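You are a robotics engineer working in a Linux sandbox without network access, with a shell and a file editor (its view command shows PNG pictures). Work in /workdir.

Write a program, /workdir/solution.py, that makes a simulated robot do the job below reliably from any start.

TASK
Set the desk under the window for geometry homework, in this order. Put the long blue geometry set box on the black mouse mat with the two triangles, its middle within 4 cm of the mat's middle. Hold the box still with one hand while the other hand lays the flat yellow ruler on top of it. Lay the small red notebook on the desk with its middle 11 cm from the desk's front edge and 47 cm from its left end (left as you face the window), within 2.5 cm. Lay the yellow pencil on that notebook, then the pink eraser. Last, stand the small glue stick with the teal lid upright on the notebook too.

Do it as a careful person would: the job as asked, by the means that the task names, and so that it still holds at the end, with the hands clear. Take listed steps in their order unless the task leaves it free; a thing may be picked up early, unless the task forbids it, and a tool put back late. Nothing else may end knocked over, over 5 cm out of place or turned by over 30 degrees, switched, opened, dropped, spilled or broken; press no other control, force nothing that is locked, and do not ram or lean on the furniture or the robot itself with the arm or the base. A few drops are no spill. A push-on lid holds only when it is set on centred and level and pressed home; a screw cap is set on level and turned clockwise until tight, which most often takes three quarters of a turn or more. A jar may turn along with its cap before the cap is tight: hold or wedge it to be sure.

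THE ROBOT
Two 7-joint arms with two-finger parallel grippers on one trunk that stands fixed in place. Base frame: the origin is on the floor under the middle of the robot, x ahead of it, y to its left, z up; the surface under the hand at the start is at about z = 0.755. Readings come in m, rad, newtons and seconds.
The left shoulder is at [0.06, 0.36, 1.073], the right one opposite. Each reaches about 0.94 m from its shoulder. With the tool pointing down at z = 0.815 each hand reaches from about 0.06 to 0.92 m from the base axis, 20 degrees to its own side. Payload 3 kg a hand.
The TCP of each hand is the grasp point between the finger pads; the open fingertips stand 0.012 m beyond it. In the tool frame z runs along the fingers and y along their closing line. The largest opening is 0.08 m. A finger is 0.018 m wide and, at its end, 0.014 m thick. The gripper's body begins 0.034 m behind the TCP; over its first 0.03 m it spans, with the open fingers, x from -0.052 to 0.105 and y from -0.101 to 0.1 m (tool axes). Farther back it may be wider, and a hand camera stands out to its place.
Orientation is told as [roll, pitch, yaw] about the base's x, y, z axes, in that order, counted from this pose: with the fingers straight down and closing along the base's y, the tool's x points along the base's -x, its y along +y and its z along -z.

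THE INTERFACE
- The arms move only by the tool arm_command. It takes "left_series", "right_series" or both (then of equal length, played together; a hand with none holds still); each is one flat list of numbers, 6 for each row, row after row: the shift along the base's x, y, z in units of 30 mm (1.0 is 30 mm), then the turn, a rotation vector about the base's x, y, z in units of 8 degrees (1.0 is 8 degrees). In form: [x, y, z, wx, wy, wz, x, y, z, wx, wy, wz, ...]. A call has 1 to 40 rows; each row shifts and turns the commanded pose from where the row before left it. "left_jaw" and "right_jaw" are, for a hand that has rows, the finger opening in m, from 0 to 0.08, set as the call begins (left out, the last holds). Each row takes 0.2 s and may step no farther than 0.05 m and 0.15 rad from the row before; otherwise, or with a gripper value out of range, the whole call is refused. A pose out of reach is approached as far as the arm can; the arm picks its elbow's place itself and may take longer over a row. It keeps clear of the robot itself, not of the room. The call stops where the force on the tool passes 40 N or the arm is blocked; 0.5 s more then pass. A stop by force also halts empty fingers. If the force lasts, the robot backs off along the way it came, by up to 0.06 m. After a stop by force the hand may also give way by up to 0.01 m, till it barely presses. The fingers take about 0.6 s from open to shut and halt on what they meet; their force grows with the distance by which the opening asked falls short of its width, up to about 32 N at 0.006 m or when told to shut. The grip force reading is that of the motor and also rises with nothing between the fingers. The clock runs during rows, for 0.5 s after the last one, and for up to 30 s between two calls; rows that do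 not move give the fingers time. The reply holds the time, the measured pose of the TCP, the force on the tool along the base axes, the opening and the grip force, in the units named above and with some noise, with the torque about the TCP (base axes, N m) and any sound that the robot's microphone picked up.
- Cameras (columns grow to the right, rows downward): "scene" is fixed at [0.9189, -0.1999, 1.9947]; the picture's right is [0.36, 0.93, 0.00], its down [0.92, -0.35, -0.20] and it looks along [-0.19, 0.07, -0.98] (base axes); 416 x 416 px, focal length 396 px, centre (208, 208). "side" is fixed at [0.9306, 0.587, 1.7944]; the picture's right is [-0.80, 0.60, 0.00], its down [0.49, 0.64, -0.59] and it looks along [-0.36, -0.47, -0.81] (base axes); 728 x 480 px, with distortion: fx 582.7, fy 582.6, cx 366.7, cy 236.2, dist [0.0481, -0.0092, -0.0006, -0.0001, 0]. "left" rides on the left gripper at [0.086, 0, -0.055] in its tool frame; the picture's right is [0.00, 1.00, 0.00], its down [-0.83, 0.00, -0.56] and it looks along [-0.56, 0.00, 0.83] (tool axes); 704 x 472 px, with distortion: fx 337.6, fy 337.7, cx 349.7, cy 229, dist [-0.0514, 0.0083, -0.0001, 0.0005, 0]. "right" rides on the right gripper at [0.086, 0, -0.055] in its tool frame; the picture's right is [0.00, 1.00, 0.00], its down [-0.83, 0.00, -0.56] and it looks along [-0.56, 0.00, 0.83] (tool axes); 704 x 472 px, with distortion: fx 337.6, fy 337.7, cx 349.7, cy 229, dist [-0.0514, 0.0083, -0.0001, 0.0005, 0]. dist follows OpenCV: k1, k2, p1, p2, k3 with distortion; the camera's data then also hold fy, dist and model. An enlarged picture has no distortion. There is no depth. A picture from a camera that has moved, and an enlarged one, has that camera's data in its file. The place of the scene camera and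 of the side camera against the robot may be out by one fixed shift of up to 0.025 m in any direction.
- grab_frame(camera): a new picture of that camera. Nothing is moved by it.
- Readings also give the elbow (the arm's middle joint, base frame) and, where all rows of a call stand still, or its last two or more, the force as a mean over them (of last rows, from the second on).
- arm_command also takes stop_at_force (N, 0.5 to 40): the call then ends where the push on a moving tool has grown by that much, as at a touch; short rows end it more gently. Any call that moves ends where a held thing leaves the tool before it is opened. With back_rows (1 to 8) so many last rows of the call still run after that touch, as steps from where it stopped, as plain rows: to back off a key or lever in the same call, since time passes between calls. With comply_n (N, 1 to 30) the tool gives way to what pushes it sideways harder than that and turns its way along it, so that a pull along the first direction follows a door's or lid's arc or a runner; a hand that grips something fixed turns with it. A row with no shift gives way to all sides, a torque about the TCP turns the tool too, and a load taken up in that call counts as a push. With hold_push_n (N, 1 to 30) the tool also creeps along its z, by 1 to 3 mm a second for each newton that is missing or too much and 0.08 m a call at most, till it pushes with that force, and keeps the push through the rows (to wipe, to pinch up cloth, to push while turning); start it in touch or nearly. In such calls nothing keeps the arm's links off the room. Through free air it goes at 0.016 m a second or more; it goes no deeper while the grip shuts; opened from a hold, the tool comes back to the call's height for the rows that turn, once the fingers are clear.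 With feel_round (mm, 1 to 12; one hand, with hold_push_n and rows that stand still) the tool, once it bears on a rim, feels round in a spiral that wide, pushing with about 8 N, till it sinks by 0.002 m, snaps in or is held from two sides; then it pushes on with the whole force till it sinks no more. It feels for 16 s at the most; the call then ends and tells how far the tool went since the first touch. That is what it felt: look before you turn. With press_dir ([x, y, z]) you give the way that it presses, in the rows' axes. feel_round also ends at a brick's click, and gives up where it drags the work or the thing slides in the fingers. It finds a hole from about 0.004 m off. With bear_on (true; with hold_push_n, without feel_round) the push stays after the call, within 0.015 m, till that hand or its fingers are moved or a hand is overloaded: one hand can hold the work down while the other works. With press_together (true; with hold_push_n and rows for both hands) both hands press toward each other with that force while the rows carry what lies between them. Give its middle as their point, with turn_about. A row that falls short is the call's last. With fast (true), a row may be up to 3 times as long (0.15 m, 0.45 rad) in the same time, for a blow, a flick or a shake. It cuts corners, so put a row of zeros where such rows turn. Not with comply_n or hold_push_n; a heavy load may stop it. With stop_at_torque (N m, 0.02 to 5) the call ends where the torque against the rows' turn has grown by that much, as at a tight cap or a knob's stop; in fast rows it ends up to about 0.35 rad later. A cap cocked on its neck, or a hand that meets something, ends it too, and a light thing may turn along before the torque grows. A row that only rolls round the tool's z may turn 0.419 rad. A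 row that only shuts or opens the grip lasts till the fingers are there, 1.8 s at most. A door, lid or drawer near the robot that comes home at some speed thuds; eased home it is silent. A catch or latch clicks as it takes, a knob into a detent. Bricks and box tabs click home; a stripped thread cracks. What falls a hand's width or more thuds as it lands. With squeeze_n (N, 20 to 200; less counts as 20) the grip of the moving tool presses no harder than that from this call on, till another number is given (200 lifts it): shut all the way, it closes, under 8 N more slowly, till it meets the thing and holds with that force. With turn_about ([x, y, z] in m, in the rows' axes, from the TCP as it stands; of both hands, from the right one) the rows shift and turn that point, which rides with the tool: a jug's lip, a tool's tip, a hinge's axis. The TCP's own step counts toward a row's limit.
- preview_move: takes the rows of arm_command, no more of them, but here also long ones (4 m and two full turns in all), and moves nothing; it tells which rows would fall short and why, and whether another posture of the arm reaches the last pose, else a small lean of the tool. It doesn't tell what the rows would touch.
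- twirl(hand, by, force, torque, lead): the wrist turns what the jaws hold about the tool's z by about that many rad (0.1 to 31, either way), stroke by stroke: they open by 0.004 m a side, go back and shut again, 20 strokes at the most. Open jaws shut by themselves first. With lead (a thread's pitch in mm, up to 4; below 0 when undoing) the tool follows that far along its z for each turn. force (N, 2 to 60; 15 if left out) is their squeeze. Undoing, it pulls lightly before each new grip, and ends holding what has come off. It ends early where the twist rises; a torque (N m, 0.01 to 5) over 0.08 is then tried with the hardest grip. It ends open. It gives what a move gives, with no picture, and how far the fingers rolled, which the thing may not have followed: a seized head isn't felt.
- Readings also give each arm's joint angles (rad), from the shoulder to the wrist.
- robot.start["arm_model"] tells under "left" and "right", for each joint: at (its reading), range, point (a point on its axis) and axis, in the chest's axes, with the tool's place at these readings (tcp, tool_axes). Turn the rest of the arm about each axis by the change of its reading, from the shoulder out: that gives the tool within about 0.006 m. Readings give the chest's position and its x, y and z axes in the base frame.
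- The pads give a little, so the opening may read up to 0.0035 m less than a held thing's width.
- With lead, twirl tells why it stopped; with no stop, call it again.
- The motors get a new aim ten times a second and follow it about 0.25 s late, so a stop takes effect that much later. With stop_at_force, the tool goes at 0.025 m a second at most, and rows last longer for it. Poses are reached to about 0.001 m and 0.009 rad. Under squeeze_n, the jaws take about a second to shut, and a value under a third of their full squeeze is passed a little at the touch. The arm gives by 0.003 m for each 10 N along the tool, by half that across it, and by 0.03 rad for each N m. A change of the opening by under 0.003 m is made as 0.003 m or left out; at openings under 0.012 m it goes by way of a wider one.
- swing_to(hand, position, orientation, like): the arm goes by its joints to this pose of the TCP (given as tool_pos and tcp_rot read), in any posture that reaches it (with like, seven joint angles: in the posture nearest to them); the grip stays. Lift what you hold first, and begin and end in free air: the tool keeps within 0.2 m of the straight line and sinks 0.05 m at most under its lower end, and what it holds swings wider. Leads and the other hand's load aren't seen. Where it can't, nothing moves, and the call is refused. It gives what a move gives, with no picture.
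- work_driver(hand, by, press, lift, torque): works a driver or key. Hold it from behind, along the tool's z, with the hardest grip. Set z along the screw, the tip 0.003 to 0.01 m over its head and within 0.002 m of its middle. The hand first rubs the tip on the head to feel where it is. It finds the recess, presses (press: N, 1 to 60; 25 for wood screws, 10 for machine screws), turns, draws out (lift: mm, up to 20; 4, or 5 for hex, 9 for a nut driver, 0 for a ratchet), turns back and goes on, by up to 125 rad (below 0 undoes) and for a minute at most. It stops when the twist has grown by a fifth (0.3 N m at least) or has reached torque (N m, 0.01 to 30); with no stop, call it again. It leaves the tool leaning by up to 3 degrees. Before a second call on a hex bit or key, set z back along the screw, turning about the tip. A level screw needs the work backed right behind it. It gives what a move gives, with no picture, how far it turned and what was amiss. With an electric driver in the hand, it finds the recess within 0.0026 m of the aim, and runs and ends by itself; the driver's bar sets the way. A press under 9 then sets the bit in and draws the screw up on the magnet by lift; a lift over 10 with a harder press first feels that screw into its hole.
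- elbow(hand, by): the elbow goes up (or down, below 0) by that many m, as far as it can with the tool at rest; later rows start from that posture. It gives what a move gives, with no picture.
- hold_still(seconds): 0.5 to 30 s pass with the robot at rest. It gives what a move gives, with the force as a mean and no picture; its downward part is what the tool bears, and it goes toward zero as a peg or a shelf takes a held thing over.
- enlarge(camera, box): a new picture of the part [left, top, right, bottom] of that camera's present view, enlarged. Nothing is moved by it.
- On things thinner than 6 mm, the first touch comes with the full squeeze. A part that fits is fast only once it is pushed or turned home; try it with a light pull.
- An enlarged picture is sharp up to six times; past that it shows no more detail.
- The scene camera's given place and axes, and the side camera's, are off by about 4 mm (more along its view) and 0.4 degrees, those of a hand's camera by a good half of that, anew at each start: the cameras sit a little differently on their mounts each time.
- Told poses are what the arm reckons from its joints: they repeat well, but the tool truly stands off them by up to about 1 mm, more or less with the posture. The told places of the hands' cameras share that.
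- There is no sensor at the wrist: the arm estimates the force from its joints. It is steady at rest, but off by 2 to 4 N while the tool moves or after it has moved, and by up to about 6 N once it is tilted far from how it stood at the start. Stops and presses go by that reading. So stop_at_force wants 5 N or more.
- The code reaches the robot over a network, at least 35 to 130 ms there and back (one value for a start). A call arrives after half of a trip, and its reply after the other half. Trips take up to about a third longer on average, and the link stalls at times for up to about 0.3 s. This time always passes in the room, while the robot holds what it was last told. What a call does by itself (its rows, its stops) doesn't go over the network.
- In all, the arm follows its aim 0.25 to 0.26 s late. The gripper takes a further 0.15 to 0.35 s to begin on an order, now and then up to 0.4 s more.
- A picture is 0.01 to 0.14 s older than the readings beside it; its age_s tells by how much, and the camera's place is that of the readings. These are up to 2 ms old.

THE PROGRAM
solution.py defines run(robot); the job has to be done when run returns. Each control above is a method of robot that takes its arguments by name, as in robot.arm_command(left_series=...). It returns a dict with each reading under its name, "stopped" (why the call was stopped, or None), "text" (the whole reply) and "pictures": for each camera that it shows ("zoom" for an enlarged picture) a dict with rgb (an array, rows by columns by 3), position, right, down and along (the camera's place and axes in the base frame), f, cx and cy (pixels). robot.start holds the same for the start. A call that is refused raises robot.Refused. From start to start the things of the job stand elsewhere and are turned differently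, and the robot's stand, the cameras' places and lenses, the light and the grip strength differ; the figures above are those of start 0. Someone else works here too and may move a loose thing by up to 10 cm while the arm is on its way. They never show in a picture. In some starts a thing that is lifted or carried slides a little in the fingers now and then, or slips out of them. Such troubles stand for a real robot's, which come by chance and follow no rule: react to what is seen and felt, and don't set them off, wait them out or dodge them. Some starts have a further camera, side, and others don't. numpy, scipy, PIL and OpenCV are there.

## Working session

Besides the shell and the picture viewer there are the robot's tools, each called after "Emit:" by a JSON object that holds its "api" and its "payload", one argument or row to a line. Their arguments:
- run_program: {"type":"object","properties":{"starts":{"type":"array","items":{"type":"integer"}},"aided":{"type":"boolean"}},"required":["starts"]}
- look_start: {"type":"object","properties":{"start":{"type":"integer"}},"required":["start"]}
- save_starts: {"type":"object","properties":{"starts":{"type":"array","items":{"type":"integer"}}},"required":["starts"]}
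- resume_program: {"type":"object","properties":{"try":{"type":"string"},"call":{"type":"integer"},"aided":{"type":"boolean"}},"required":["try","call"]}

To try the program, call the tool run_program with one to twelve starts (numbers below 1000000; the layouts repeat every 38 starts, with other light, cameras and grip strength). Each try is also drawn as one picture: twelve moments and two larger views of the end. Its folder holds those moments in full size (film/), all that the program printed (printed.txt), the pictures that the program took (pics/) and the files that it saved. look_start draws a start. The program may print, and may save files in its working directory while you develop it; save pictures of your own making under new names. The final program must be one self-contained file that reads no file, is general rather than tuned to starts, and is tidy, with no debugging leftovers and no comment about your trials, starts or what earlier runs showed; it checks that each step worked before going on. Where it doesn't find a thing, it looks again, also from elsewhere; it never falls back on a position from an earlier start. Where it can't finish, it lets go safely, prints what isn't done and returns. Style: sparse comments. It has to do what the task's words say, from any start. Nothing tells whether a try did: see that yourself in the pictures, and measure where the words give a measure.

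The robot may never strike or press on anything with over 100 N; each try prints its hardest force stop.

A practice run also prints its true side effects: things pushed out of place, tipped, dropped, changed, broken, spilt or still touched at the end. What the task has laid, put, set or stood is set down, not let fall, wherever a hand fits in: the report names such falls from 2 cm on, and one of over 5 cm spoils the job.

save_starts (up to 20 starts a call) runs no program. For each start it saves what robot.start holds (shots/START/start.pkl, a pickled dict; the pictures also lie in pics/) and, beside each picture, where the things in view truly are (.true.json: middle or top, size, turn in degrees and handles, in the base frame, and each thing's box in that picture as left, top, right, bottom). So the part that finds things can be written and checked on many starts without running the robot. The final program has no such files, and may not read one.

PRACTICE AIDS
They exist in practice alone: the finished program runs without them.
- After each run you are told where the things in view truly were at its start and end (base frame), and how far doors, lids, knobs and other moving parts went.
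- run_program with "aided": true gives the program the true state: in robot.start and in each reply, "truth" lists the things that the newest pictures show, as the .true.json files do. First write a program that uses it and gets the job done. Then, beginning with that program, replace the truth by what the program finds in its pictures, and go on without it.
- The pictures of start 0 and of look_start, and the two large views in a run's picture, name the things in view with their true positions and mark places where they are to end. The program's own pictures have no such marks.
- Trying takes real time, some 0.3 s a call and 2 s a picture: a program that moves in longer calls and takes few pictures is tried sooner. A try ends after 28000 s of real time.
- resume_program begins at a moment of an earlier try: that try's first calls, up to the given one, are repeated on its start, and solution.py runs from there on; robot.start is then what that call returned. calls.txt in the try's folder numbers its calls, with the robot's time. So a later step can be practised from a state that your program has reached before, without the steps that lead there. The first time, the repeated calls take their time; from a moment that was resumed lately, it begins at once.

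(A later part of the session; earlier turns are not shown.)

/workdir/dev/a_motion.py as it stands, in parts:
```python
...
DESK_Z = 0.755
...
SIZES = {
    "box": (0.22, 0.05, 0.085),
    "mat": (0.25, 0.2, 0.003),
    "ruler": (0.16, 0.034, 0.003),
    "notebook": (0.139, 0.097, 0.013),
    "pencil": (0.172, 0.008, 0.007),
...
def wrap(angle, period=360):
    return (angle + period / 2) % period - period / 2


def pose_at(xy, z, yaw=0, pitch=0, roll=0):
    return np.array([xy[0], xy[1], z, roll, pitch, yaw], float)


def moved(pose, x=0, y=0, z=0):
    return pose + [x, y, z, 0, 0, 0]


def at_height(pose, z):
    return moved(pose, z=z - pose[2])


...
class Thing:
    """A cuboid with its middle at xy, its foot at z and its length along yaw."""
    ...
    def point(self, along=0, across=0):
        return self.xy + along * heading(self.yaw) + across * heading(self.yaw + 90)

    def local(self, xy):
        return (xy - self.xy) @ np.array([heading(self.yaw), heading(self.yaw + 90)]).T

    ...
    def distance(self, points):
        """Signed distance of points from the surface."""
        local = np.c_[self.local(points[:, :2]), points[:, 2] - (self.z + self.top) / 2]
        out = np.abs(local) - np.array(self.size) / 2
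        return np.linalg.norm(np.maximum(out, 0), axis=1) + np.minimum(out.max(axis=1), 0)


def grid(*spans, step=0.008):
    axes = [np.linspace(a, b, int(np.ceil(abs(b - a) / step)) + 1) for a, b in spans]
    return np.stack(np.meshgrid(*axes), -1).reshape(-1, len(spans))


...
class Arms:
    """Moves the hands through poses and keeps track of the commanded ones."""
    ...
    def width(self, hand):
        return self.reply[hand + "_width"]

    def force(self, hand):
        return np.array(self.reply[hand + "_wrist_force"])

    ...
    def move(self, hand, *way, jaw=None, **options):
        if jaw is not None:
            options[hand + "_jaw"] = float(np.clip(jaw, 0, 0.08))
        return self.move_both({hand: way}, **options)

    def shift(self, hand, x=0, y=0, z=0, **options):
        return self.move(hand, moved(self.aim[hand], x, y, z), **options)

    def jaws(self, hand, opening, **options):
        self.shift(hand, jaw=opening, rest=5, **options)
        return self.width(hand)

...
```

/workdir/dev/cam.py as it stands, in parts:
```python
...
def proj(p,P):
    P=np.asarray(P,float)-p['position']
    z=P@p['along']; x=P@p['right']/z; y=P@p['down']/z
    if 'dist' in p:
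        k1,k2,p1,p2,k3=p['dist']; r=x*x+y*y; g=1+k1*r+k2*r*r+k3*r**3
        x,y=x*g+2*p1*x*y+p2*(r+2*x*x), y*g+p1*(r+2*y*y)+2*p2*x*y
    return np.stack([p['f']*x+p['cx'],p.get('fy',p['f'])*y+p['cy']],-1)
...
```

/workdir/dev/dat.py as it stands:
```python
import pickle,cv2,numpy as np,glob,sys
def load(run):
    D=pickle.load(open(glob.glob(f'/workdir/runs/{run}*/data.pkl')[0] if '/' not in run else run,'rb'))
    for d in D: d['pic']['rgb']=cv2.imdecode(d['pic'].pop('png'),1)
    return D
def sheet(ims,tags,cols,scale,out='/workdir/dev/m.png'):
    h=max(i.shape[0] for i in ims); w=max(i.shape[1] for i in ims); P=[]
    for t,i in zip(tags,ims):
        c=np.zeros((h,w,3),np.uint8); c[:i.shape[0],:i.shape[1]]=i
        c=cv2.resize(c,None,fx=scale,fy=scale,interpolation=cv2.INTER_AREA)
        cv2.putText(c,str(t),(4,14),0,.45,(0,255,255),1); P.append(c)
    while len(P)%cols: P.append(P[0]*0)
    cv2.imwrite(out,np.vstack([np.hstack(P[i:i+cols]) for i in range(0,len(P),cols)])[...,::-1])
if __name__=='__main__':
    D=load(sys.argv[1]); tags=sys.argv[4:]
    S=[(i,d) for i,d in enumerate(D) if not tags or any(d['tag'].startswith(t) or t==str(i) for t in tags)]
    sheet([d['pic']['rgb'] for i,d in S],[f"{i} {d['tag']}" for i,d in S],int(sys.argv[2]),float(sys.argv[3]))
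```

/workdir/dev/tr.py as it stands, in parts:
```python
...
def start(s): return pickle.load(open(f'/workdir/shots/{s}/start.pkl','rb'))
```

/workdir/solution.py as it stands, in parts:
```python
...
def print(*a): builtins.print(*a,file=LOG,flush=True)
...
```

```bash
cd /workdir/runs; for s in 4 5; do echo == $s; grep -v "stopped in row" 007_start$s/log.txt | cut -c1-150; done; for s in 0 1 2 20; do echo == $s; grep -E "grip box|hold|depth|~|axis" 007_start$s/log.txt | grep -v "stopped in row"| cut -c1-250; done
```

```text
== 4
axis 120 0.02 15
grip box clear 0.065 off 0 right [0.7401, -0.32, 0.8206, -0.0573, -0.1146, 76.0315] F [-1.3, 0.3, 0.9] w 0.0402 t 23.3
grip box clear 0.065 off 0 right [0.7401, -0.3199, 0.8207, -0.0573, -0.1146, 76.0315] F [-3.1, 0.7, 2.3] w 0.0369 t 34.2
grip box clear 0.065 off 0 right [0.7401, -0.3198, 0.8199, -0.0573, -0.1146, 76.0315] F [-5.1, 1.0, 0.2] w 0.0366 t 45.2
grip box clear 0.065 off 0 right [0.7401, -0.32, 0.8195, -0.0573, -0.1146, 76.0315] F [-4.3, -0.6, 0.4] w 0.0363 t 56.1
STUCK box
== 5
axis 120 0.02 15
grip box clear 0.095 off 0 right [0.58, -0.3135, 0.8207, -0.1146, 0.0, 33.1743] F [0.0, 0.9, 3.3] w 0.0455 t 20.8
over True right [0.7503, -0.069, 0.8428, -0.0573, 0.1146, 120.092] F [-0.6, 0.0, -2.9] w 0.0455 t 24.4
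   moved box [ 0.581 -0.314] -> [0.75, -0.069, 0.82] -60.0 0 t 24.4
down 0.8230 right [0.7509, -0.0693, 0.8236, 0.0, 0.1146, 119.9774] F [-0.2, -0.4, -2.0] w 0.0455 t 27.1
   moved ruler [ 0.516 -0.017] -> [0.549, -0.067, 0.756] -93.0 0 t 41.8
   moved ruler [ 0.549 -0.067] -> [0.569, -0.096, 0.756] -93.0 0 t 44.2
grip ruler clear 0.052 off 0.025 right [0.5689, -0.1205, 0.7674, 0.1146, 0.0573, 86.9177] F [0.1, -0.3, 0.9] w 0.033 t 53.1
   moved ruler [ 0.569 -0.096] -> [0.618, -0.197, 0.889] -60.0 0 t 59.9
hold left [0.7038, 0.0116, 0.8306, 0.0, -15.0115, -60.1033] F [-3.4, 1.4, 3.3] w 0.0446 t 64.7
over True right [0.7689, -0.0999, 0.8754, 0.0, 0.2292, 119.8055] F [-0.1, -0.4, 1.1] w 0.033 t 67.3
   moved ruler [ 0.618 -0.197] -> [0.757, -0.079, 0.864] -60.0 0 t 67.3
down 0.8555 right [0.7697, -0.0997, 0.8554, 0.0573, 0.2292, 119.8055] F [-1.2, -0.9, 0.7] w 0.033 t 70.2
   moved notebook [0.61  0.368] -> [0.604, 0.269, 0.81] 1.0 0 t 100.6
   moved notebook [0.604 0.269] -> [0.605, 0.307, 0.853] 0.0 40 t 115.2
grip nb right [0.6051, 0.26, 0.8963, 46.4096, 0.1146, 0.2292] F [0.0, 4.3, 8.8] w 0.0135 t 117.5
   moved notebook [0.605 0.307] -> [0.605, 0.305, 0.867] 0.0 45 t 118.7
edge down right [0.5902, 0.0508, 0.8292, 45.0918, 0.1146, 0.1719] F [1.7, 4.2, 4.2] w 0.0 t 125.1
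depth 0.05256979210861257
   moved notebook [0.605 0.305] -> [0.593, 0.131, 0.762] 0.0 0 t 126.5
notebook error [0.003 0.061]
grip pencil clear 0.049 off 0 right [0.7158, -0.2908, 0.7675, 0.2292, 0.2865, 81.0162] F [-0.1, 0.8, -0.5] w 0.0063 t 150.5
over True right [0.5656, 0.1312, 0.8011, 0.0, 0.1146, 90.1263] F [1.0, 0.1, 0.8] w 0.0056 t 155.5
   moved pencil [ 0.716 -0.291] -> [0.566, 0.131, 0.791] -90.0 28 t 155.5
down 0.7805 right [0.5658, 0.131, 0.7822, 0.0573, 0.1146, 90.1263] F [0.1, -0.4, 1.3] w 0.0056 t 158.1
grip eraser clear 0.182 off 0 right [0.7224, -0.4565, 0.7707, -0.1146, 0.3438, 158.9958] F [-0.3, 1.9, 1.4] w 0.0234 t 177.9
over True right [0.6043, 0.1028, 0.8038, 0.1719, 0.2292, 90.1836] F [-0.1, -0.8, 1.0] w 0.0231 t 183.9
   moved eraser [ 0.723 -0.458] -> [0.604, 0.102, 0.794] 90.0 1 t 183.9
down 0.7835 right [0.6045, 0.1025, 0.7877, 0.1146, 0.4011, 90.069] F [-0.7, 1.2, 0.6] w 0.0231 t 186.3
grip glue clear 0.022 off 0 left [0.7092, 0.1298, 0.791, 0.0, -0.1146, -90.1836] F [-1.7, -0.8, 1.2] w 0.0261 t 208.2
over True left [0.6042, 0.1656, 0.824, 0.0, -0.1146, -90.1836] F [-1.5, 0.8, 0.7] w 0.0261 t 210.2
   moved glue [0.71 0.13] -> [0.604, 0.166, 0.814] -90.0 0 t 210.2
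down 0.8040 left [0.6042, 0.1658, 0.8043, 0.0, -0.1146, -90.1836] F [-2.0, -0.5, 1.0] w 0.0261 t 212.9
END {'pencil': [-0.0, 0.025, 0.768], 'eraser': [-0.029, -0.011, 0.768], 'glue': [0.035, -0.011, 0.768]} [0.01302628 0.00056218] 0.843
== 0
axis 120 0.02 15
grip box clear 0.081 off 0 right [0.6336, -0.3245, 0.8202, 0.1719, 0.0, 79.8703] F [-1.6, 0.9, 1.0] w 0.0486 t 23.6
hold left [0.6551, 0.0085, 0.8303, 0.0, -15.0115, -60.1033] F [-0.2, 0.4, -0.5] w 0.0486 t 61.8
depth 0.01919403196153301
== 1
axis 90 0 12
grip box clear 0.203 off 0 right [0.6475, -0.4571, 0.8206, 0.0, 0.0, 111.0965] F [-0.4, 0.4, 2.0] w 0.046 t 23.1
hold left [0.7338, -0.0001, 0.8323, 0.0, -11.9748, -89.8398] F [-2.9, 1.3, 3.9] w 0.0447 t 60.2
depth 0.018911186536557812
== 2
axis 120 0.02 15
grip box clear 0.107 off 0 right [0.8069, -0.5177, 0.8204, -0.1146, 0.0, 124.9048] F [0.1, -0.5, 1.1] w 0.0473 t 22.1
   ~ right [  0.138  -0.     -0.05    0.    -12.    120.092] None ['right hand out of reach, approached as far as the arm can: row 4 (row 4: the arm is stretched; short by 0.013 m and 0.0 rad)']
hold left [0.7532, 0.0108, 0.8305, 0.1719, -14.8969, -60.2752] F [-0.9, -0.1, 0.6] w 0.047 t 55.8
   ~ right [ 0.158  0.167 -0.085 -0.115 -0.115 59.863] None ['right hand out of reach, approached as far as the arm can: row 2 (row 2: the arm is stretched; short by 0.012 m and 0.0 rad)']
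   ~ right [  0.156   0.007  -0.083  -0.115 -12.115 119.863] None ['right hand out of reach, approached as far as the arm can: row 1 (row 1: the arm is stretched; short by 0.021 m and 0.0 rad)']
   ~ right [  0.156  -0.284   0.118 -44.083  -0.172 117.113] None ['right hand out of reach, approached as far as the arm can: row 2 (row 2: the arm is stretched; short by 0.008 m and 0.052 rad)']
   ~ right [  0.152  -0.279   0.156 -43.396   0.    114.592] None ['right hand out of reach, approached as far as the arm can: row 1 (row 1: the arm is stretched; short by 0.007 m and 0.052 rad)']
   ~ right [  0.073  -0.16    0.078 -31.192 -17.704  55.52 ] None []
depth 0.018628341111582587
== 20
axis 90 0 12
grip box clear 0.069 off 0 right [0.5029, -0.3908, 0.8198, -0.1146, 0.0, 64.9161] F [-2.2, 0.4, 0.1] w 0.0473 t 21.3
hold left [0.6048, 0.0124, 0.8325, 0.2292, -11.6883, -89.8971] F [1.2, -0.1, -2.7] w 0.047 t 56.3
depth 0.018628341111582587
```

```bash
cd /workdir/dev; cat > t2.py <<'E'
def run(robot):
    a=Arms(robot); t=[t for t in robot.start['truth'] if t['name']=='geometry set box'][0]
    yaw=wrap(t['yaw']-90,180)+90; p=pose_at(t['centre'],.82,yaw)
    a.move('left',pose_at((.36,.48),1.05))
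    a.move('right',at_height(p,.95),p)
    def say(tag): print(tag,a.width('right'),a.reply['right_finger_force'],a.force('right')[2],end=' | ')
    for w in (.051,.05,.049,.048,.047):
        a.jaws('right',.058); a.jaws('right',w,squeeze_n=20); say(w)
        a.shift('right',z=.02,step=.01,rest=4); say('up')
        z=[t for t in robot.grab_frame(camera='right')['truth'] if t['name']=='geometry set box'][0]; print(z['foot_top_z'][0],z['tilt'])
        a.move('right',moved(p,z=.001),step=.01)
    a.jaws('right',.08); a.shift('right',z=.1)
E
cat a_motion.py t2.py > ../solution.py
```

```text
(no output)
```

Emit:
{"api": "run_program", "payload": {
  "starts": [4,0],
  "aided": true
}}

```text
start 4: the program ran to its end; ended at 49 s after 29 calls; force stops 0; side effects: none; picture: runs/008_start4/film.png
truly, at the start (base frame, m): geometry set box middle [0.74, -0.32, 0.797], turned 76.0 degrees; mouse mat middle [0.77, -0.07, 0.756], turned -90.0 degrees; ruler middle [0.579, -0.093, 0.756], turned 95.0 degrees; notebook middle [0.61, 0.368, 0.81], turned 1.0 degrees; window desk top [0.79, -0.05, 0.755], turned -90.0 degrees; pencil middle [0.524, -0.119, 0.758], turned -87.0 degrees; big pink eraser middle [0.615, -0.323, 0.764], turned -66.0 degrees; glue stick middle [0.71, 0.13, 0.78], turned -90.0 degrees; earphone case middle [0.72, 0.365, 0.828], turned -85.0 degrees; workbook middle [0.649, 0.363, 0.798], turned -83.0 degrees; workbook middle [0.647, 0.367, 0.789], turned -84.0 degrees; workbook middle [0.652, 0.362, 0.781], turned -90.0 degrees; glue stick lid middle [0.71, 0.13, 0.812], turned -90.0 degrees; workbook middle [0.65, 0.366, 0.774], turned -86.0 degrees; workbook middle [0.653, 0.365, 0.767], turned -86.0 degrees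; workbook middle [0.652, 0.363, 0.759], turned -83.0 degrees
truly, at the end (base frame, m): geometry set box middle [0.739, -0.32, 0.797], turned 76.0 degrees; mouse mat middle [0.77, -0.07, 0.756], turned -90.0 degrees; ruler middle [0.579, -0.093, 0.756], turned 95.0 degrees; notebook middle [0.61, 0.368, 0.81], turned 1.0 degrees; window desk top [0.79, -0.05, 0.755], turned -90.0 degrees; pencil middle [0.524, -0.119, 0.758], turned -87.0 degrees; big pink eraser middle [0.615, -0.323, 0.764], turned -66.0 degrees; glue stick middle [0.71, 0.13, 0.78], turned -90.0 degrees; grey laptop lid middle [0.975, -0.425, 0.777], turned to -0.0 degrees (shut 0.0, open 110.0); grey laptop middle [0.98, -0.425, 0.762], turned -90.0 degrees; pen middle [0.55, -0.51, 0.759], turned -90.0 degrees; monitor middle [1.005, -0.05, 0.997], turned -90.0 degrees; workbook middle [0.649, 0.363, 0.798], turned -83.0 degrees; workbook middle [0.647, 0.367, 0.789], turned -84.0 degrees; workbook middle [0.652, 0.362, 0.781], turned -90.0 degrees; workbook middle [0.65, 0.366, 0.774], turned -86.0 degrees
truly, parts that move: monitor power key slides from 0 (shut) to 2 (open) mm: -0 at the start, -0 to -0 on the way, -0 at the end; grey laptop lid turns from 0 (shut) to 110 (open) degrees: -0 at the start, -0 to -0 on the way, -0 at the end
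0.051 0.0501 0.3 -0.2 | up 0.0501 0.4 -1.7 | 0.755 0
0.05 0.0498 1.0 -1.3 | up 0.0498 1.0 -2.6 | 0.755 0
0.049 0.0498 2.7 -0.4 | up 0.0498 2.8 -3.8 | 0.759 0
0.048 0.0495 6.2 0.6 | up 0.0495 6.3 -5.0 | 0.774 0
0.047 0.0492 12.5 0.2 | up 0.0492 12.5 -4.8 | 0.775 0

start 0: the program ran to its end; ended at 48 s after 29 calls; force stops 0; side effects: none; picture: runs/008_start0/film.png
truly, at the start (base frame, m): geometry set box middle [0.634, -0.325, 0.797], turned -100.0 degrees; mouse mat middle [0.72, -0.07, 0.756], turned -90.0 degrees; ruler middle [0.482, -0.201, 0.756], turned 55.0 degrees; notebook middle [0.56, 0.368, 0.81], turned 1.0 degrees; window desk top [0.74, -0.05, 0.755], turned -90.0 degrees; pencil middle [0.57, -0.12, 0.758], turned -90.0 degrees; big pink eraser middle [0.755, -0.415, 0.764], turned 81.0 degrees; glue stick middle [0.66, 0.13, 0.78], turned -90.0 degrees; earphone case middle [0.67, 0.365, 0.828], turned -85.0 degrees; workbook middle [0.599, 0.363, 0.798], turned -83.0 degrees; workbook middle [0.597, 0.367, 0.789], turned -84.0 degrees; workbook middle [0.602, 0.363, 0.781], turned -90.0 degrees; workbook middle [0.6, 0.367, 0.774], turned -86.0 degrees; workbook middle [0.603, 0.365, 0.767], turned -86.0 degrees; glue stick lid middle [0.66, 0.13, 0.812], turned -90.0 degrees; workbook middle [0.602, 0.364, 0.759], turned -83.0 degrees
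truly, at the end (base frame, m): geometry set box middle [0.634, -0.325, 0.797], turned -100.0 degrees; mouse mat middle [0.72, -0.07, 0.756], turned -90.0 degrees; ruler middle [0.482, -0.201, 0.756], turned 55.0 degrees; notebook middle [0.56, 0.368, 0.81], turned 1.0 degrees; window desk top [0.74, -0.05, 0.755], turned -90.0 degrees; pencil middle [0.57, -0.12, 0.758], turned -90.0 degrees; big pink eraser middle [0.755, -0.415, 0.764], turned 81.0 degrees; glue stick middle [0.66, 0.13, 0.78], turned -90.0 degrees; pen middle [0.5, -0.51, 0.759], turned -90.0 degrees; grey laptop lid middle [0.925, -0.425, 0.777], turned to -0.0 degrees (shut 0.0, open 110.0); grey laptop middle [0.93, -0.425, 0.762], turned -90.0 degrees; workbook middle [0.599, 0.363, 0.798], turned -83.0 degrees; workbook middle [0.597, 0.367, 0.789], turned -84.0 degrees; workbook middle [0.602, 0.363, 0.781], turned -90.0 degrees; workbook middle [0.6, 0.367, 0.774], turned -86.0 degrees; workbook middle [0.603, 0.365, 0.767], turned -86.0 degrees
truly, parts that move: monitor power key slides from 0 (shut) to 2 (open) mm: -0 at the start, -0 to -0 on the way, -0 at the end; grey laptop lid turns from 0 (shut) to 110 (open) degrees: -0 at the start, -0 to -0 on the way, -0 at the end
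0.051 0.052 0.0 -0.3 | up 0.052 0.2 -1.5 | 0.755 0
0.05 0.0499 2.2 -1.2 | up 0.0499 3.6 -3.8 | 0.759 0
0.049 0.0499 3.1 1.7 | up 0.0499 3.4 -3.1 | 0.768 0
0.048 0.0497 6.3 1.2 | up 0.0497 5.8 -2.9 | 0.772 0
0.047 0.0494 12.1 0.9 | up 0.0494 12.0 -2.9 | 0.773 0
```

```bash
cd /workdir/dev; cat > ds.py <<'E'
import glob,pickle,json,re,numpy as np,cv2
from dat import load,sheet
from a_motion import Thing,SIZES,DESK_Z
NAMES={'box':'geometry set box','mat':'mouse mat','ruler':'ruler','notebook':'notebook','pencil':'pencil','eraser':'big pink eraser','glue':'glue stick','case':'earphone case','pile':'workbook'}
def things(truth):
    T={}
    for n,m in NAMES.items():
        c=[t for t in truth if t['name']==m]
        if c:
            t=max(c,key=lambda t:t['centre'][2])
            T[n]=Thing(n,np.array(t['centre'][:2]),t['yaw']+(90 if n=='notebook' else 0),DESK_Z if n=='pile' else t['foot_top_z'][0],SIZES[n]); T[n].tilt=t['tilt']; T[n].seen='box' in t
    for t in truth:
        if t['name']=='window desk': T['desk']=np.array(t['top'][:2])
    return T
def shots(rng=range(40)):
    for s in rng:
        st=pickle.load(open(f'/workdir/shots/{s}/start.pkl','rb'))
        for c in('left','right'):
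            tr=json.load(open(f'/workdir/shots/{s}/pics/000_{c}.true.json'))['things']
            yield dict(tag='start',run=f'shot{s}',i=0,cam=c,pic=st['pictures'][c],T=things(tr),w=.08)
def runs(pat='*',tags=None):
    for f in sorted(glob.glob(f'/workdir/runs/{pat}/data.pkl')):
        for i,d in enumerate(pickle.load(open(f,'rb'))):
            if d['cam'] not in('left','right') or not d.get('truth') or (tags and not re.match(tags,d['tag'])): continue
            d['pic']['rgb']=cv2.imdecode(d['pic'].pop('png'),1)
            d['T']=things(d['truth']); d['run']=f.split('/')[-2]; d['i']=i
            yield d
E
cat > col.py <<'E'
from ds import *; from cam import proj; from itertools import chain
S={}
def add(n,p,P):
    P=np.array(P); d=P-p['position']
    if ((d@p['along'])<.5*np.linalg.norm(d,axis=1)).any(): return
    uv=proj(p,P).round().astype(int); ok=(uv[:,0]>2)&(uv[:,0]<700)&(uv[:,1]>2)&(uv[:,1]<300)
    if ok.mean()>.9: S.setdefault(n,[]).append(np.median(im[uv[ok,1],uv[ok,0]],0))
rs=np.random.RandomState(0)
for d in chain(shots(),runs(tags='s1|s2|look|near|after')):
    p=d['pic']; im=cv2.blur(p['rgb'],(3,3)); T=d['T']
    for n,t in T.items():
        if n in('desk','pile') or not t.seen or t.tilt: continue
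        k=.2 if n in('pencil','glue') else .35
        pts=[[*t.point(rs.uniform(-k,k)*t.size[0],rs.uniform(-k,k)*t.size[1]),t.top] for _ in range(30)]
        if n=='notebook': pts=[[*t.point(-.06,rs.uniform(-.04,-.02)),t.top] for _ in range(30)]
        if n=='box': pts=[[*t.point(rs.choice([-.102,.102]),rs.uniform(-.02,.02)),t.top] for _ in range(30)]
        add(n,p,pts)
    if 'desk' in T:
        for _ in range(8):
            xy=T['desk']+[rs.uniform(-.29,.0),rs.uniform(-.55,.1)]
            if all(t.distance(np.array([[*xy,.755]]))[0]>(.1 if n=='box' else .02) for n,t in T.items() if n!='desk'): add('wood',p,[[*xy,.755]])
W=560; im=np.full((W,W*2,3),255,np.uint8)
C=dict(wood=(0,60,140),box=(255,0,0),mat=(0,0,0),ruler=(0,200,200),pencil=(0,140,255),eraser=(255,0,255),glue=(160,160,0),case=(255,170,120),notebook=(0,0,255))
for i,(n,v) in enumerate(S.items()):
    v=np.array(v,np.uint8); hsv=cv2.cvtColor(v[None].astype(np.float32)/255,cv2.COLOR_RGB2HSV)[0]; hsv[:,0]=(hsv[:,0]+60)%360-60
    print(n,len(v),'H',np.percentile(hsv[:,0],[2,10,50,90,98]).round(),'S',np.percentile(hsv[:,1],[2,10,50,90,98]).round(2),'V',np.percentile(hsv[:,2],[2,10,50,90,98]).round(2))
    for h,s_,val in hsv:
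        cv2.circle(im,(int((h+30)/100*W),int(W-s_*W)),2,C[n],-1) if h<70 else 0
        cv2.circle(im,(int(W+val*W),int(W-s_*W)),2,C[n],-1) if h<70 else 0
    cv2.putText(im,n,(5,15+15*i),0,.5,C[n])
cv2.imwrite('m.png',im)
E
python3 col.py
```

```text
mat 40 H [ 23.  44. 210. 227. 240.] S [0.05 0.12 0.42 0.6  0.67] V [0.02 0.03 0.05 0.09 0.11]
notebook 38 H [-9.  1.  7. 11. 12.] S [0.28 0.39 0.7  0.76 0.81] V [0.48 0.5  0.65 0.8  0.89]
glue 41 H [178. 179. 183. 185. 189.] S [0.44 0.71 0.85 0.92 0.93] V [0.29 0.36 0.5  0.59 0.64]
case 21 H [200. 201. 206. 209. 213.] S [0.38 0.38 0.47 0.56 0.59] V [0.38 0.44 0.53 0.68 0.77]
box 18 H [205. 206. 208. 209. 210.] S [0.72 0.76 0.85 0.89 0.91] V [0.42 0.56 0.68 0.83 0.94]
ruler 45 H [43. 44. 46. 48. 51.] S [0.63 0.64 0.68 0.73 0.76] V [0.59 0.61 0.8  0.92 0.95]
pencil 42 H [22. 31. 42. 44. 74.] S [0.35 0.59 0.86 0.91 0.95] V [0.34 0.49 0.65 0.86 0.96]
eraser 32 H [-22.  -5.   5.  14.  20.] S [0.09 0.14 0.17 0.24 0.27] V [0.51 0.58 0.82 0.97 1.  ]
wood 320 H [ 6. 13. 18. 22. 24.] S [0.13 0.38 0.78 0.89 0.94] V [0.22 0.26 0.36 0.47 0.56]
```

View /workdir/dev/m.png

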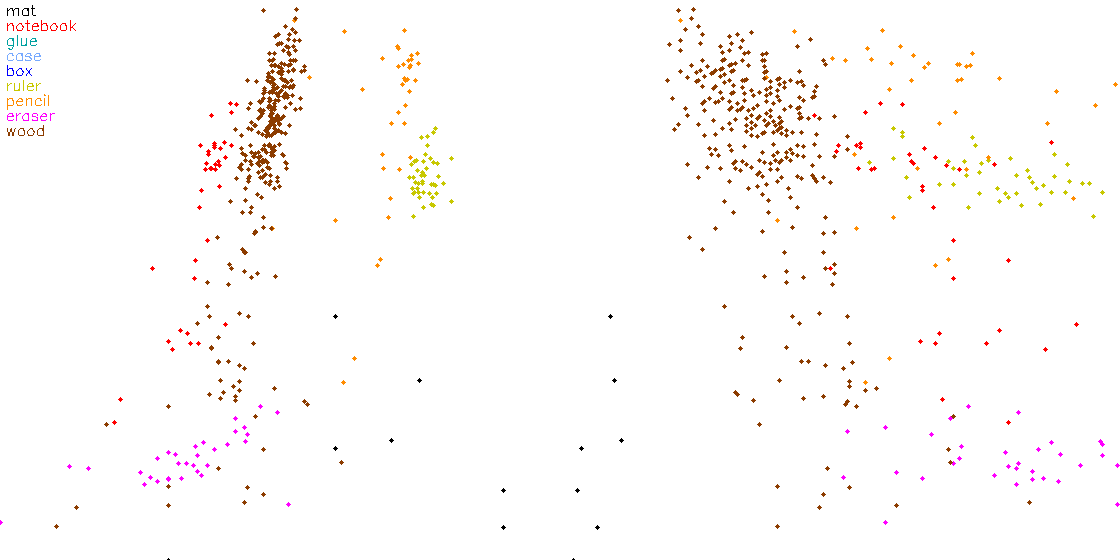

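```bash
cd /workdir/dev; python3 -c "
from ds import *
D=list(runs('007*','after_notebook|look_eraser'))[:8]+list(runs('007_start0','near_notebook|over_notebook|scoop|held_note|open_note|after_glue|look_glue|held_glue'))
sheet([d['pic']['rgb'] for d in D],[d['run'][4:]+' '+d['tag'] for d in D],4,.55)"
```

```text
(no output)
```

View /workdir/dev/m.png

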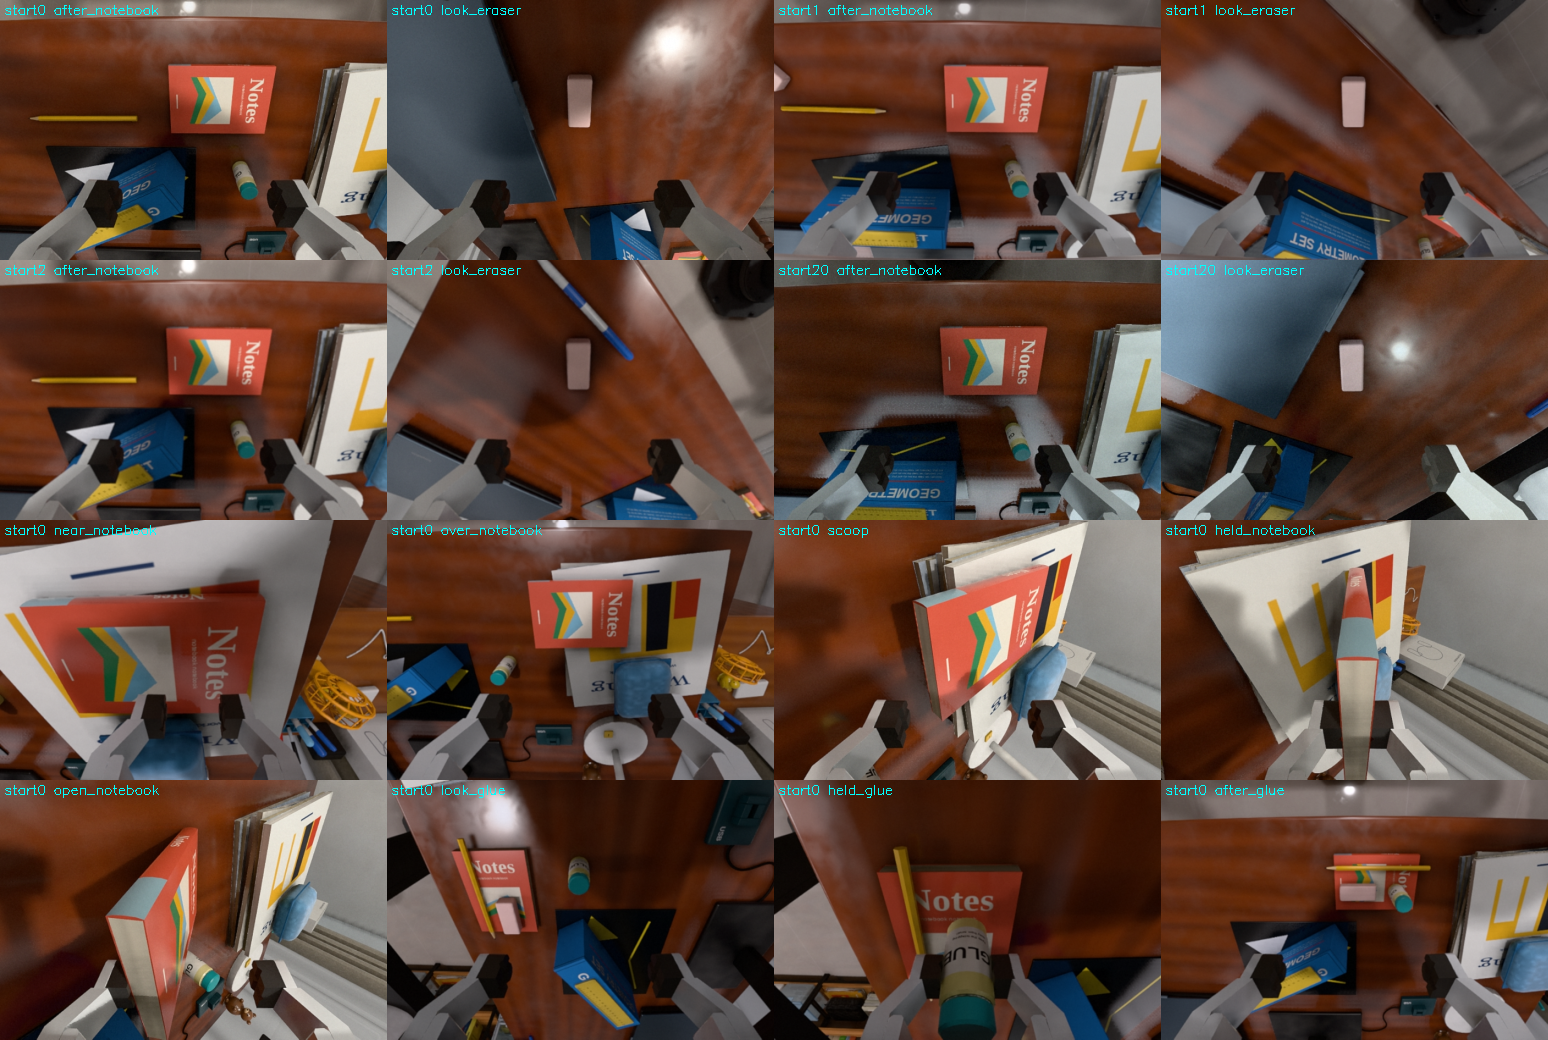

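```bash
cd /workdir/dev; cat > b_vision.py <<'E'


def ramp(values, zero, one):
    return np.clip((values - zero) / (one - zero), 0, 1)


class View:
    """An undistorted hand camera picture with soft maps of the colours that matter."""

    def __init__(self, picture, opening):
        self.origin = np.array(picture["position"])
        self.axes = np.array([picture["right"], picture["down"], picture["along"]])
        self.focal = picture["f"]
        self.centre = np.array([picture["cx"], picture["cy"]])
        lens = np.array([[self.focal, 0, self.centre[0]], [0, self.focal, self.centre[1]], [0, 0, 1]])
        told = lens.copy()
        told[1, 1] = picture.get("fy", self.focal)
        rgb = cv2.undistort(picture["rgb"], told, np.array(picture.get("dist", [0.0] * 5), float), None, lens)
        self.rgb = cv2.GaussianBlur(rgb.astype(np.float32) / 255, (0, 0), 0.8)
        self.free = self.free_of_fingers(opening)
        self.maps = self.colour_maps()

    def free_of_fingers(self, opening):
        free = np.ones(self.rgb.shape[:2], np.uint8)
        camera_axes = np.array([[0, 1, 0], [-0.826, 0, -0.563], [-0.563, 0, 0.826]])
        outline = np.array([(x, y, z) for x in (-0.03, 0.012) for y, z in
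                            ((-0.002, 0.015), (0.017, 0.015), (-0.002, -0.014), (0.02, -0.05), (0.05, -0.03))])
        for side in (1, -1):
            points = ((outline + [0, opening / 2, 0]) * [1, side, 1] - [0.086, 0, -0.055]) @ camera_axes.T
            pixels = points[:, :2] / points[:, 2:] * self.focal + self.centre
            cv2.fillConvexPoly(free, cv2.convexHull(pixels.astype(np.int32)), 0)
        return cv2.erode(free, np.ones((7, 7)), borderValue=0).astype(np.float32)

    def colour_maps(self):
        hue, sat, value = cv2.split(cv2.cvtColor(self.rgb, cv2.COLOR_RGB2HSV))
        red, green, blue = cv2.split(self.rgb)

        def tint(middle, half, least):
            return ramp(np.abs(wrap(hue - middle)), half + 4, half - 4) * ramp(sat, least - 0.1, least + 0.1)

        wood = (np.abs(hue - 18) < 10) & (sat > 0.5) & (value > 0.1)
        wood_hue, wood_value = (np.median(hue[wood]), np.median(value[wood])) if wood.sum() > 2000 else (18, 0.35)
        redness = (red - green) - (green - blue) * (60 / wood_hue - 1)
        lit = ramp(value, 0.06, 0.14)
        return {
            "blue": tint(208, 14, 0.6) * ramp(value, 0.12, 0.24),
            "yellow": tint(47, 15, 0.38) * lit,
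            "teal": tint(181, 14, 0.5) * lit,
            "green": tint(135, 35, 0.35) * lit,
            "red": ramp(redness / wood_value, 0.15, 0.55) * ramp(sat, 0.2, 0.3),
            "pink": ramp(sat, 0.55, 0.25) * ramp(red - green, 0.0, 0.04) * ramp(value / wood_value, 0.4, 1.0),
            "black": ramp(red - blue, 0.09, 0.03) * ramp(value, 0.6, 0.35),
            "white": ramp(sat, 0.4, 0.2) * ramp(value / wood_value, 0.7, 1.1),
            "wood": tint(14, 16, 0.35) * lit,
        }

    def project(self, points):
        seen = (points - self.origin) @ self.axes.T
        return seen[..., :2] / np.maximum(seen[..., 2:], 1e-3) * self.focal + self.centre

    def sample(self, image, pixels):
        flat = np.clip(pixels, -9, 9999).reshape(-1, pixels.shape[-2], 2).astype(np.float32)
        return cv2.remap(image, flat, None, cv2.INTER_LINEAR).reshape(pixels.shape[:-1] + image.shape[2:])

    def from_above(self, colour, xs, ys, z):
        """A colour map on a level grid, and where that grid is in sight."""
        pixels = self.project(np.stack(np.broadcast_arrays(xs[:, None], ys, z), -1))
        return self.sample(self.maps[colour], pixels), self.sample(self.free, pixels)

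    def share(self, colour, thing, shrink=0.9):
        """How much of a thing's top has this colour."""
        a, b = np.array(thing.size[:2]) / 2 * shrink
        spots = grid((-a, a), (-b, b), step=min(b / 2, 0.003))
        xy = thing.point(spots[:, :1], spots[:, 1:])
        pixels = self.project(np.c_[xy, np.full(len(xy), thing.top)])
        free = self.sample(self.free, pixels)
        return (self.sample(self.maps[colour], pixels) * free).sum() / max(free.sum(), 1)

    def outline(self, thing):
        """Points along a thing's silhouette, with their outward directions in the picture and their sides."""
        corners = thing.corners()
        pixels = self.project(corners)
        hull = cv2.convexHull(pixels.astype(np.float32), returnPoints=False).ravel()
        points, normals, sides = [], [], []
        for i, j in zip(hull, np.roll(hull, -1)):
            along = pixels[j] - pixels[i]
            length = np.linalg.norm(along)
            normal = np.array([along[1], -along[0]]) / max(length, 1e-6)
            normal *= np.sign(normal @ (pixels[i] - pixels.mean(axis=0)))
            count = int(1.5 * np.sqrt(min(length, 900))) + 1
            points.extend(np.linspace(corners[i], corners[j], count + 2)[1:-1])
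            normals += [normal] * count
            sides += [i] * count
        return np.array(points), np.array(normals), np.array(sides)

    def contrast(self, colour, pixels, normals, reach):
        offsets = np.array([0.35, 0.7, 1])[:, None, None] * reach * normals
        inner, outer = pixels[..., None, :, :] - offsets, pixels[..., None, :, :] + offsets
        free = (self.sample(self.free, inner) * self.sample(self.free, outer)).min(axis=-2)
        step = self.sample(self.maps[colour], inner) - self.sample(self.maps[colour], outer)
        return step.mean(axis=-2) * free, free

    def fit(self, thing, colour, step):
        """The thing shifted and turned onto its outline in the picture, and how well that fits (0 to 1)."""
        trials = grid(*[(-2, 2)] * 3, step=1)
        scale = self.focal / np.linalg.norm(np.r_[thing.xy, thing.top] - self.origin)
        while step > 0.0003:
            points, normals, sides = self.outline(thing)
            reach = np.clip(1.5 * step * scale, 2.5, max(0.8 * thing.size[1] * scale, 2.5))
            turns = trials[:, 2:] * min(step / (0.4 * thing.size[0]), 0.2)
            flat = (points[:, :2] - thing.xy) @ [1, 1j] * np.exp(1j * turns)
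            xy = np.stack([flat.real, flat.imag], -1) + thing.xy + trials[:, None, :2] * step
            pixels = self.project(np.dstack([xy, np.broadcast_to(points[:, 2], flat.shape)]))
            contrast, free = self.contrast(colour, pixels, normals, reach)
            best = np.argmax((contrast + 0.3 * (1 - free)).mean(axis=1) - 1e-4 * np.abs(trials).sum(axis=1))
            thing = replace(thing, xy=thing.xy + trials[best, :2] * step, yaw=thing.yaw + np.degrees(turns[best, 0]))
            step *= 0.6
        points, normals, sides = self.outline(thing)
        contrast, free = self.contrast(colour, self.project(points), normals, np.clip(0.003 * scale, 3, 6))
        if free.mean() < 0.6:
            return thing, 0.0
        per_side = [contrast[sides == s].sum() / free[sides == s].sum() for s in set(sides) if free[sides == s].sum() > 5]
        return thing, 0.7 * contrast.sum() / free.sum() + 0.3 * min(per_side, default=0)

    def candidates(self, thing, colour, area, count=4):
        """Places within area (x0, x1, y0, y1) where a band of the colour runs round a top of the thing's size."""
        cell = float(np.clip(thing.size[1] / 12, 0.002, 0.005))
        border = thing.size[0] / 2 + 0.02
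        xs, ys = (np.arange(low - border, high + border, cell) for low, high in (area[:2], area[2:]))
        shown, free = self.from_above(colour, xs, ys, thing.top)
        shown = (shown - 0.5) * free
        radius = int((np.hypot(*thing.size[:2]) / 2 + 4 * cell) / cell)
        spots = np.dstack(np.mgrid[-radius:radius + 1, -radius:radius + 1]) * cell
        yaws = np.arange(0, 180, np.clip(np.degrees(5 * cell / thing.size[0]), 3, 30))
        scores = []
        for yaw in yaws:
            out = (np.abs(replace(thing, xy=np.zeros(2), yaw=yaw).local(spots)) - np.array(thing.size[:2]) / 2).max(axis=-1)
            inner, outer = (out < 0) & (out > -3 * cell), (out > 0) & (out < 3 * cell)
            scores.append(cv2.filter2D(shown, -1, inner / inner.sum() - outer / outer.sum(), borderType=cv2.BORDER_CONSTANT))
        score = np.max(scores, axis=0) * np.outer((xs > area[0]) & (xs < area[1]), (ys > area[2]) & (ys < area[3]))
        found = []
        while len(found) < count and score.max() > 0.15:
            i, j = np.unravel_index(score.argmax(), score.shape)
            found.append(replace(thing, xy=np.array([xs[i], ys[j]]), yaw=yaws[np.argmax([s[i, j] for s in scores])]))
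            score[np.hypot(xs[:, None] - xs[i], ys - ys[j]) < 0.02 + thing.size[0] / 8] = 0
        return found
E
cat > ev.py <<'E'
import sys,time
exec(open('a_motion.py').read()+open('b_vision.py').read())
import ds
from itertools import chain
COL=dict(box='blue',mat='black',ruler='yellow',pencil='yellow',eraser='pink',notebook='red',glue='teal')
def draw(v,fits):
    im=(v.rgb*255*(.6+.4*v.free[...,None])).astype(np.uint8).copy()
    for t,c in fits: cv2.polylines(im,[cv2.convexHull(v.project(t.corners()).clip(-3000,3000).astype(np.int32))],True,c,1)
    return im
if __name__=='__main__':
    name=sys.argv[1]; R=[]; bad=[]; t0=time.time()
    for d in chain(ds.shots(),ds.runs(tags='s1|s2|look|after|over')):
        T=d['T']
        if 'desk' not in T or name not in T or T[name].tilt or not T[name].seen: continue
        t=Thing(name,T[name].xy,T[name].yaw,T[name].z,SIZES[name])
        if name=='glue': t=replace(t,z=t.z+.051,size=(.021,.021,.011))
        v=View(d['pic'],d['w']); vis=v.sample(v.free,v.project(v.outline(t)[0])).mean()
        if vis<.8: continue
        k=T['desk']; area=(k[0]-.33,k[0]+.12,k[1]-.6,k[1]+(.6 if name=='notebook' else .27))
        F=[v.fit(c,COL[name],min(t.size[1]/4,.012)+.001) for c in v.candidates(t,COL[name],area)]
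        F.sort(key=lambda f:-f[1])
        if not F: F=[(replace(t,xy=t.xy+1),0)]
        f,q=F[0]; e=t.local(f.xy); ey=wrap(f.yaw-t.yaw,180)
        fq=max([x[1] for x in F if np.linalg.norm(x[0].xy-t.xy)>.03],default=0)
        R.append((e[0]*1e3,e[1]*1e3,ey,q,fq,d['tag'].startswith('look_'+name)))
        if abs(e[0])>.012 or abs(e[1])>.007 or (abs(ey)>5 and name!='glue') or q<.45 or fq>.4:
            m=np.dstack([v.maps[COL[name]]*255]*3).astype(np.uint8)
            bad.append((np.vstack([draw(v,[(x[0],(255,0,255)) for x in F[1:] if x[1]>.4]+[(f,(0,255,0))]),m]),f"{d['run']} {d['tag']} q{q:.2f} f{fq:.2f} e{np.linalg.norm(e)*1e3:.0f}"))
    R=np.array(R); np.set_printoptions(suppress=True,precision=2)
    print(name,len(R),'bad',len(bad),'sec',(time.time()-t0)/len(R))
    print('abs err 50/90/max',np.percentile(np.abs(R[:,:3]),[50,90,100],axis=0).T.tolist().__repr__()[:0],np.percentile(np.abs(R[:,:3]),[50,90,100],axis=0).T.ravel(),'q',np.percentile(R[:,3],[0,10,50]),'false',np.percentile(R[:,4],[50,90,100]))
    if R[:,5].any(): print('  look max',np.abs(R[R[:,5]>0,:3]).max(0),'q min',R[R[:,5]>0,3].min())
    if bad: bad=bad[::max(1,len(bad)//5)][:5]; ds.sheet([b[0] for b in bad],[b[1] for b in bad],5,.45,f'bad_{name}.png')
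E
for n in box mat ruler pencil; do python3 ev.py $n; done & for n in eraser notebook glue; do python3 ev.py $n; done; wait
```

```text
box 28 bad 4 sec 0.2047085932322911
abs err 50/90/max  [1.33 3.59 4.64 1.86 3.53 7.66 0.51 1.25 4.77] q [0.48 0.52 0.8 ] false [0.25 0.39 0.59]
eraser 35 bad 17 sec 0.2017664432525635
abs err 50/90/max  [  2.1   12.85 554.43   1.91  13.55 300.42   0.97  12.71  46.41] q [0.31 0.38 0.69] false [0.33 0.5  0.67]
notebook 31 bad 19 sec 0.15661527264502742
abs err 50/90/max  [  3.36   6.9   12.26   2.48   4.6  147.01   0.77   2.    86.3 ] q [0.31 0.34 0.41] false [0.18 0.29 0.46]
mat 34 bad 7 sec 0.20413165232714484
abs err 50/90/max  [1.91 4.96 8.58 1.83 4.45 5.59 0.16 0.51 0.68] q [0.36 0.42 0.64] false [0.26 0.35 0.4 ]
glue 52 bad 9 sec 0.11172029146781334
abs err 50/90/max  [ 1.48  3.48  5.88  1.93  4.86  8.81 31.07 46.42 85.54] q [0.28 0.37 0.64] false [0.11 0.28 0.54]
ruler 32 bad 4 sec 0.27253395318984985
abs err 50/90/max  [1.81 4.72 6.14 1.79 3.64 4.78 0.34 0.66 0.75] q [0.67 0.73 0.9 ] false [0.3  0.41 0.46]
pencil 35 bad 35 sec 0.5157529830932617
abs err 50/90/max  [  3.85  20.62 221.04   1.74   4.9   63.64   0.3    0.61  20.55] q [0.55 0.64 0.78] false [0.59 0.66 0.75]
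```

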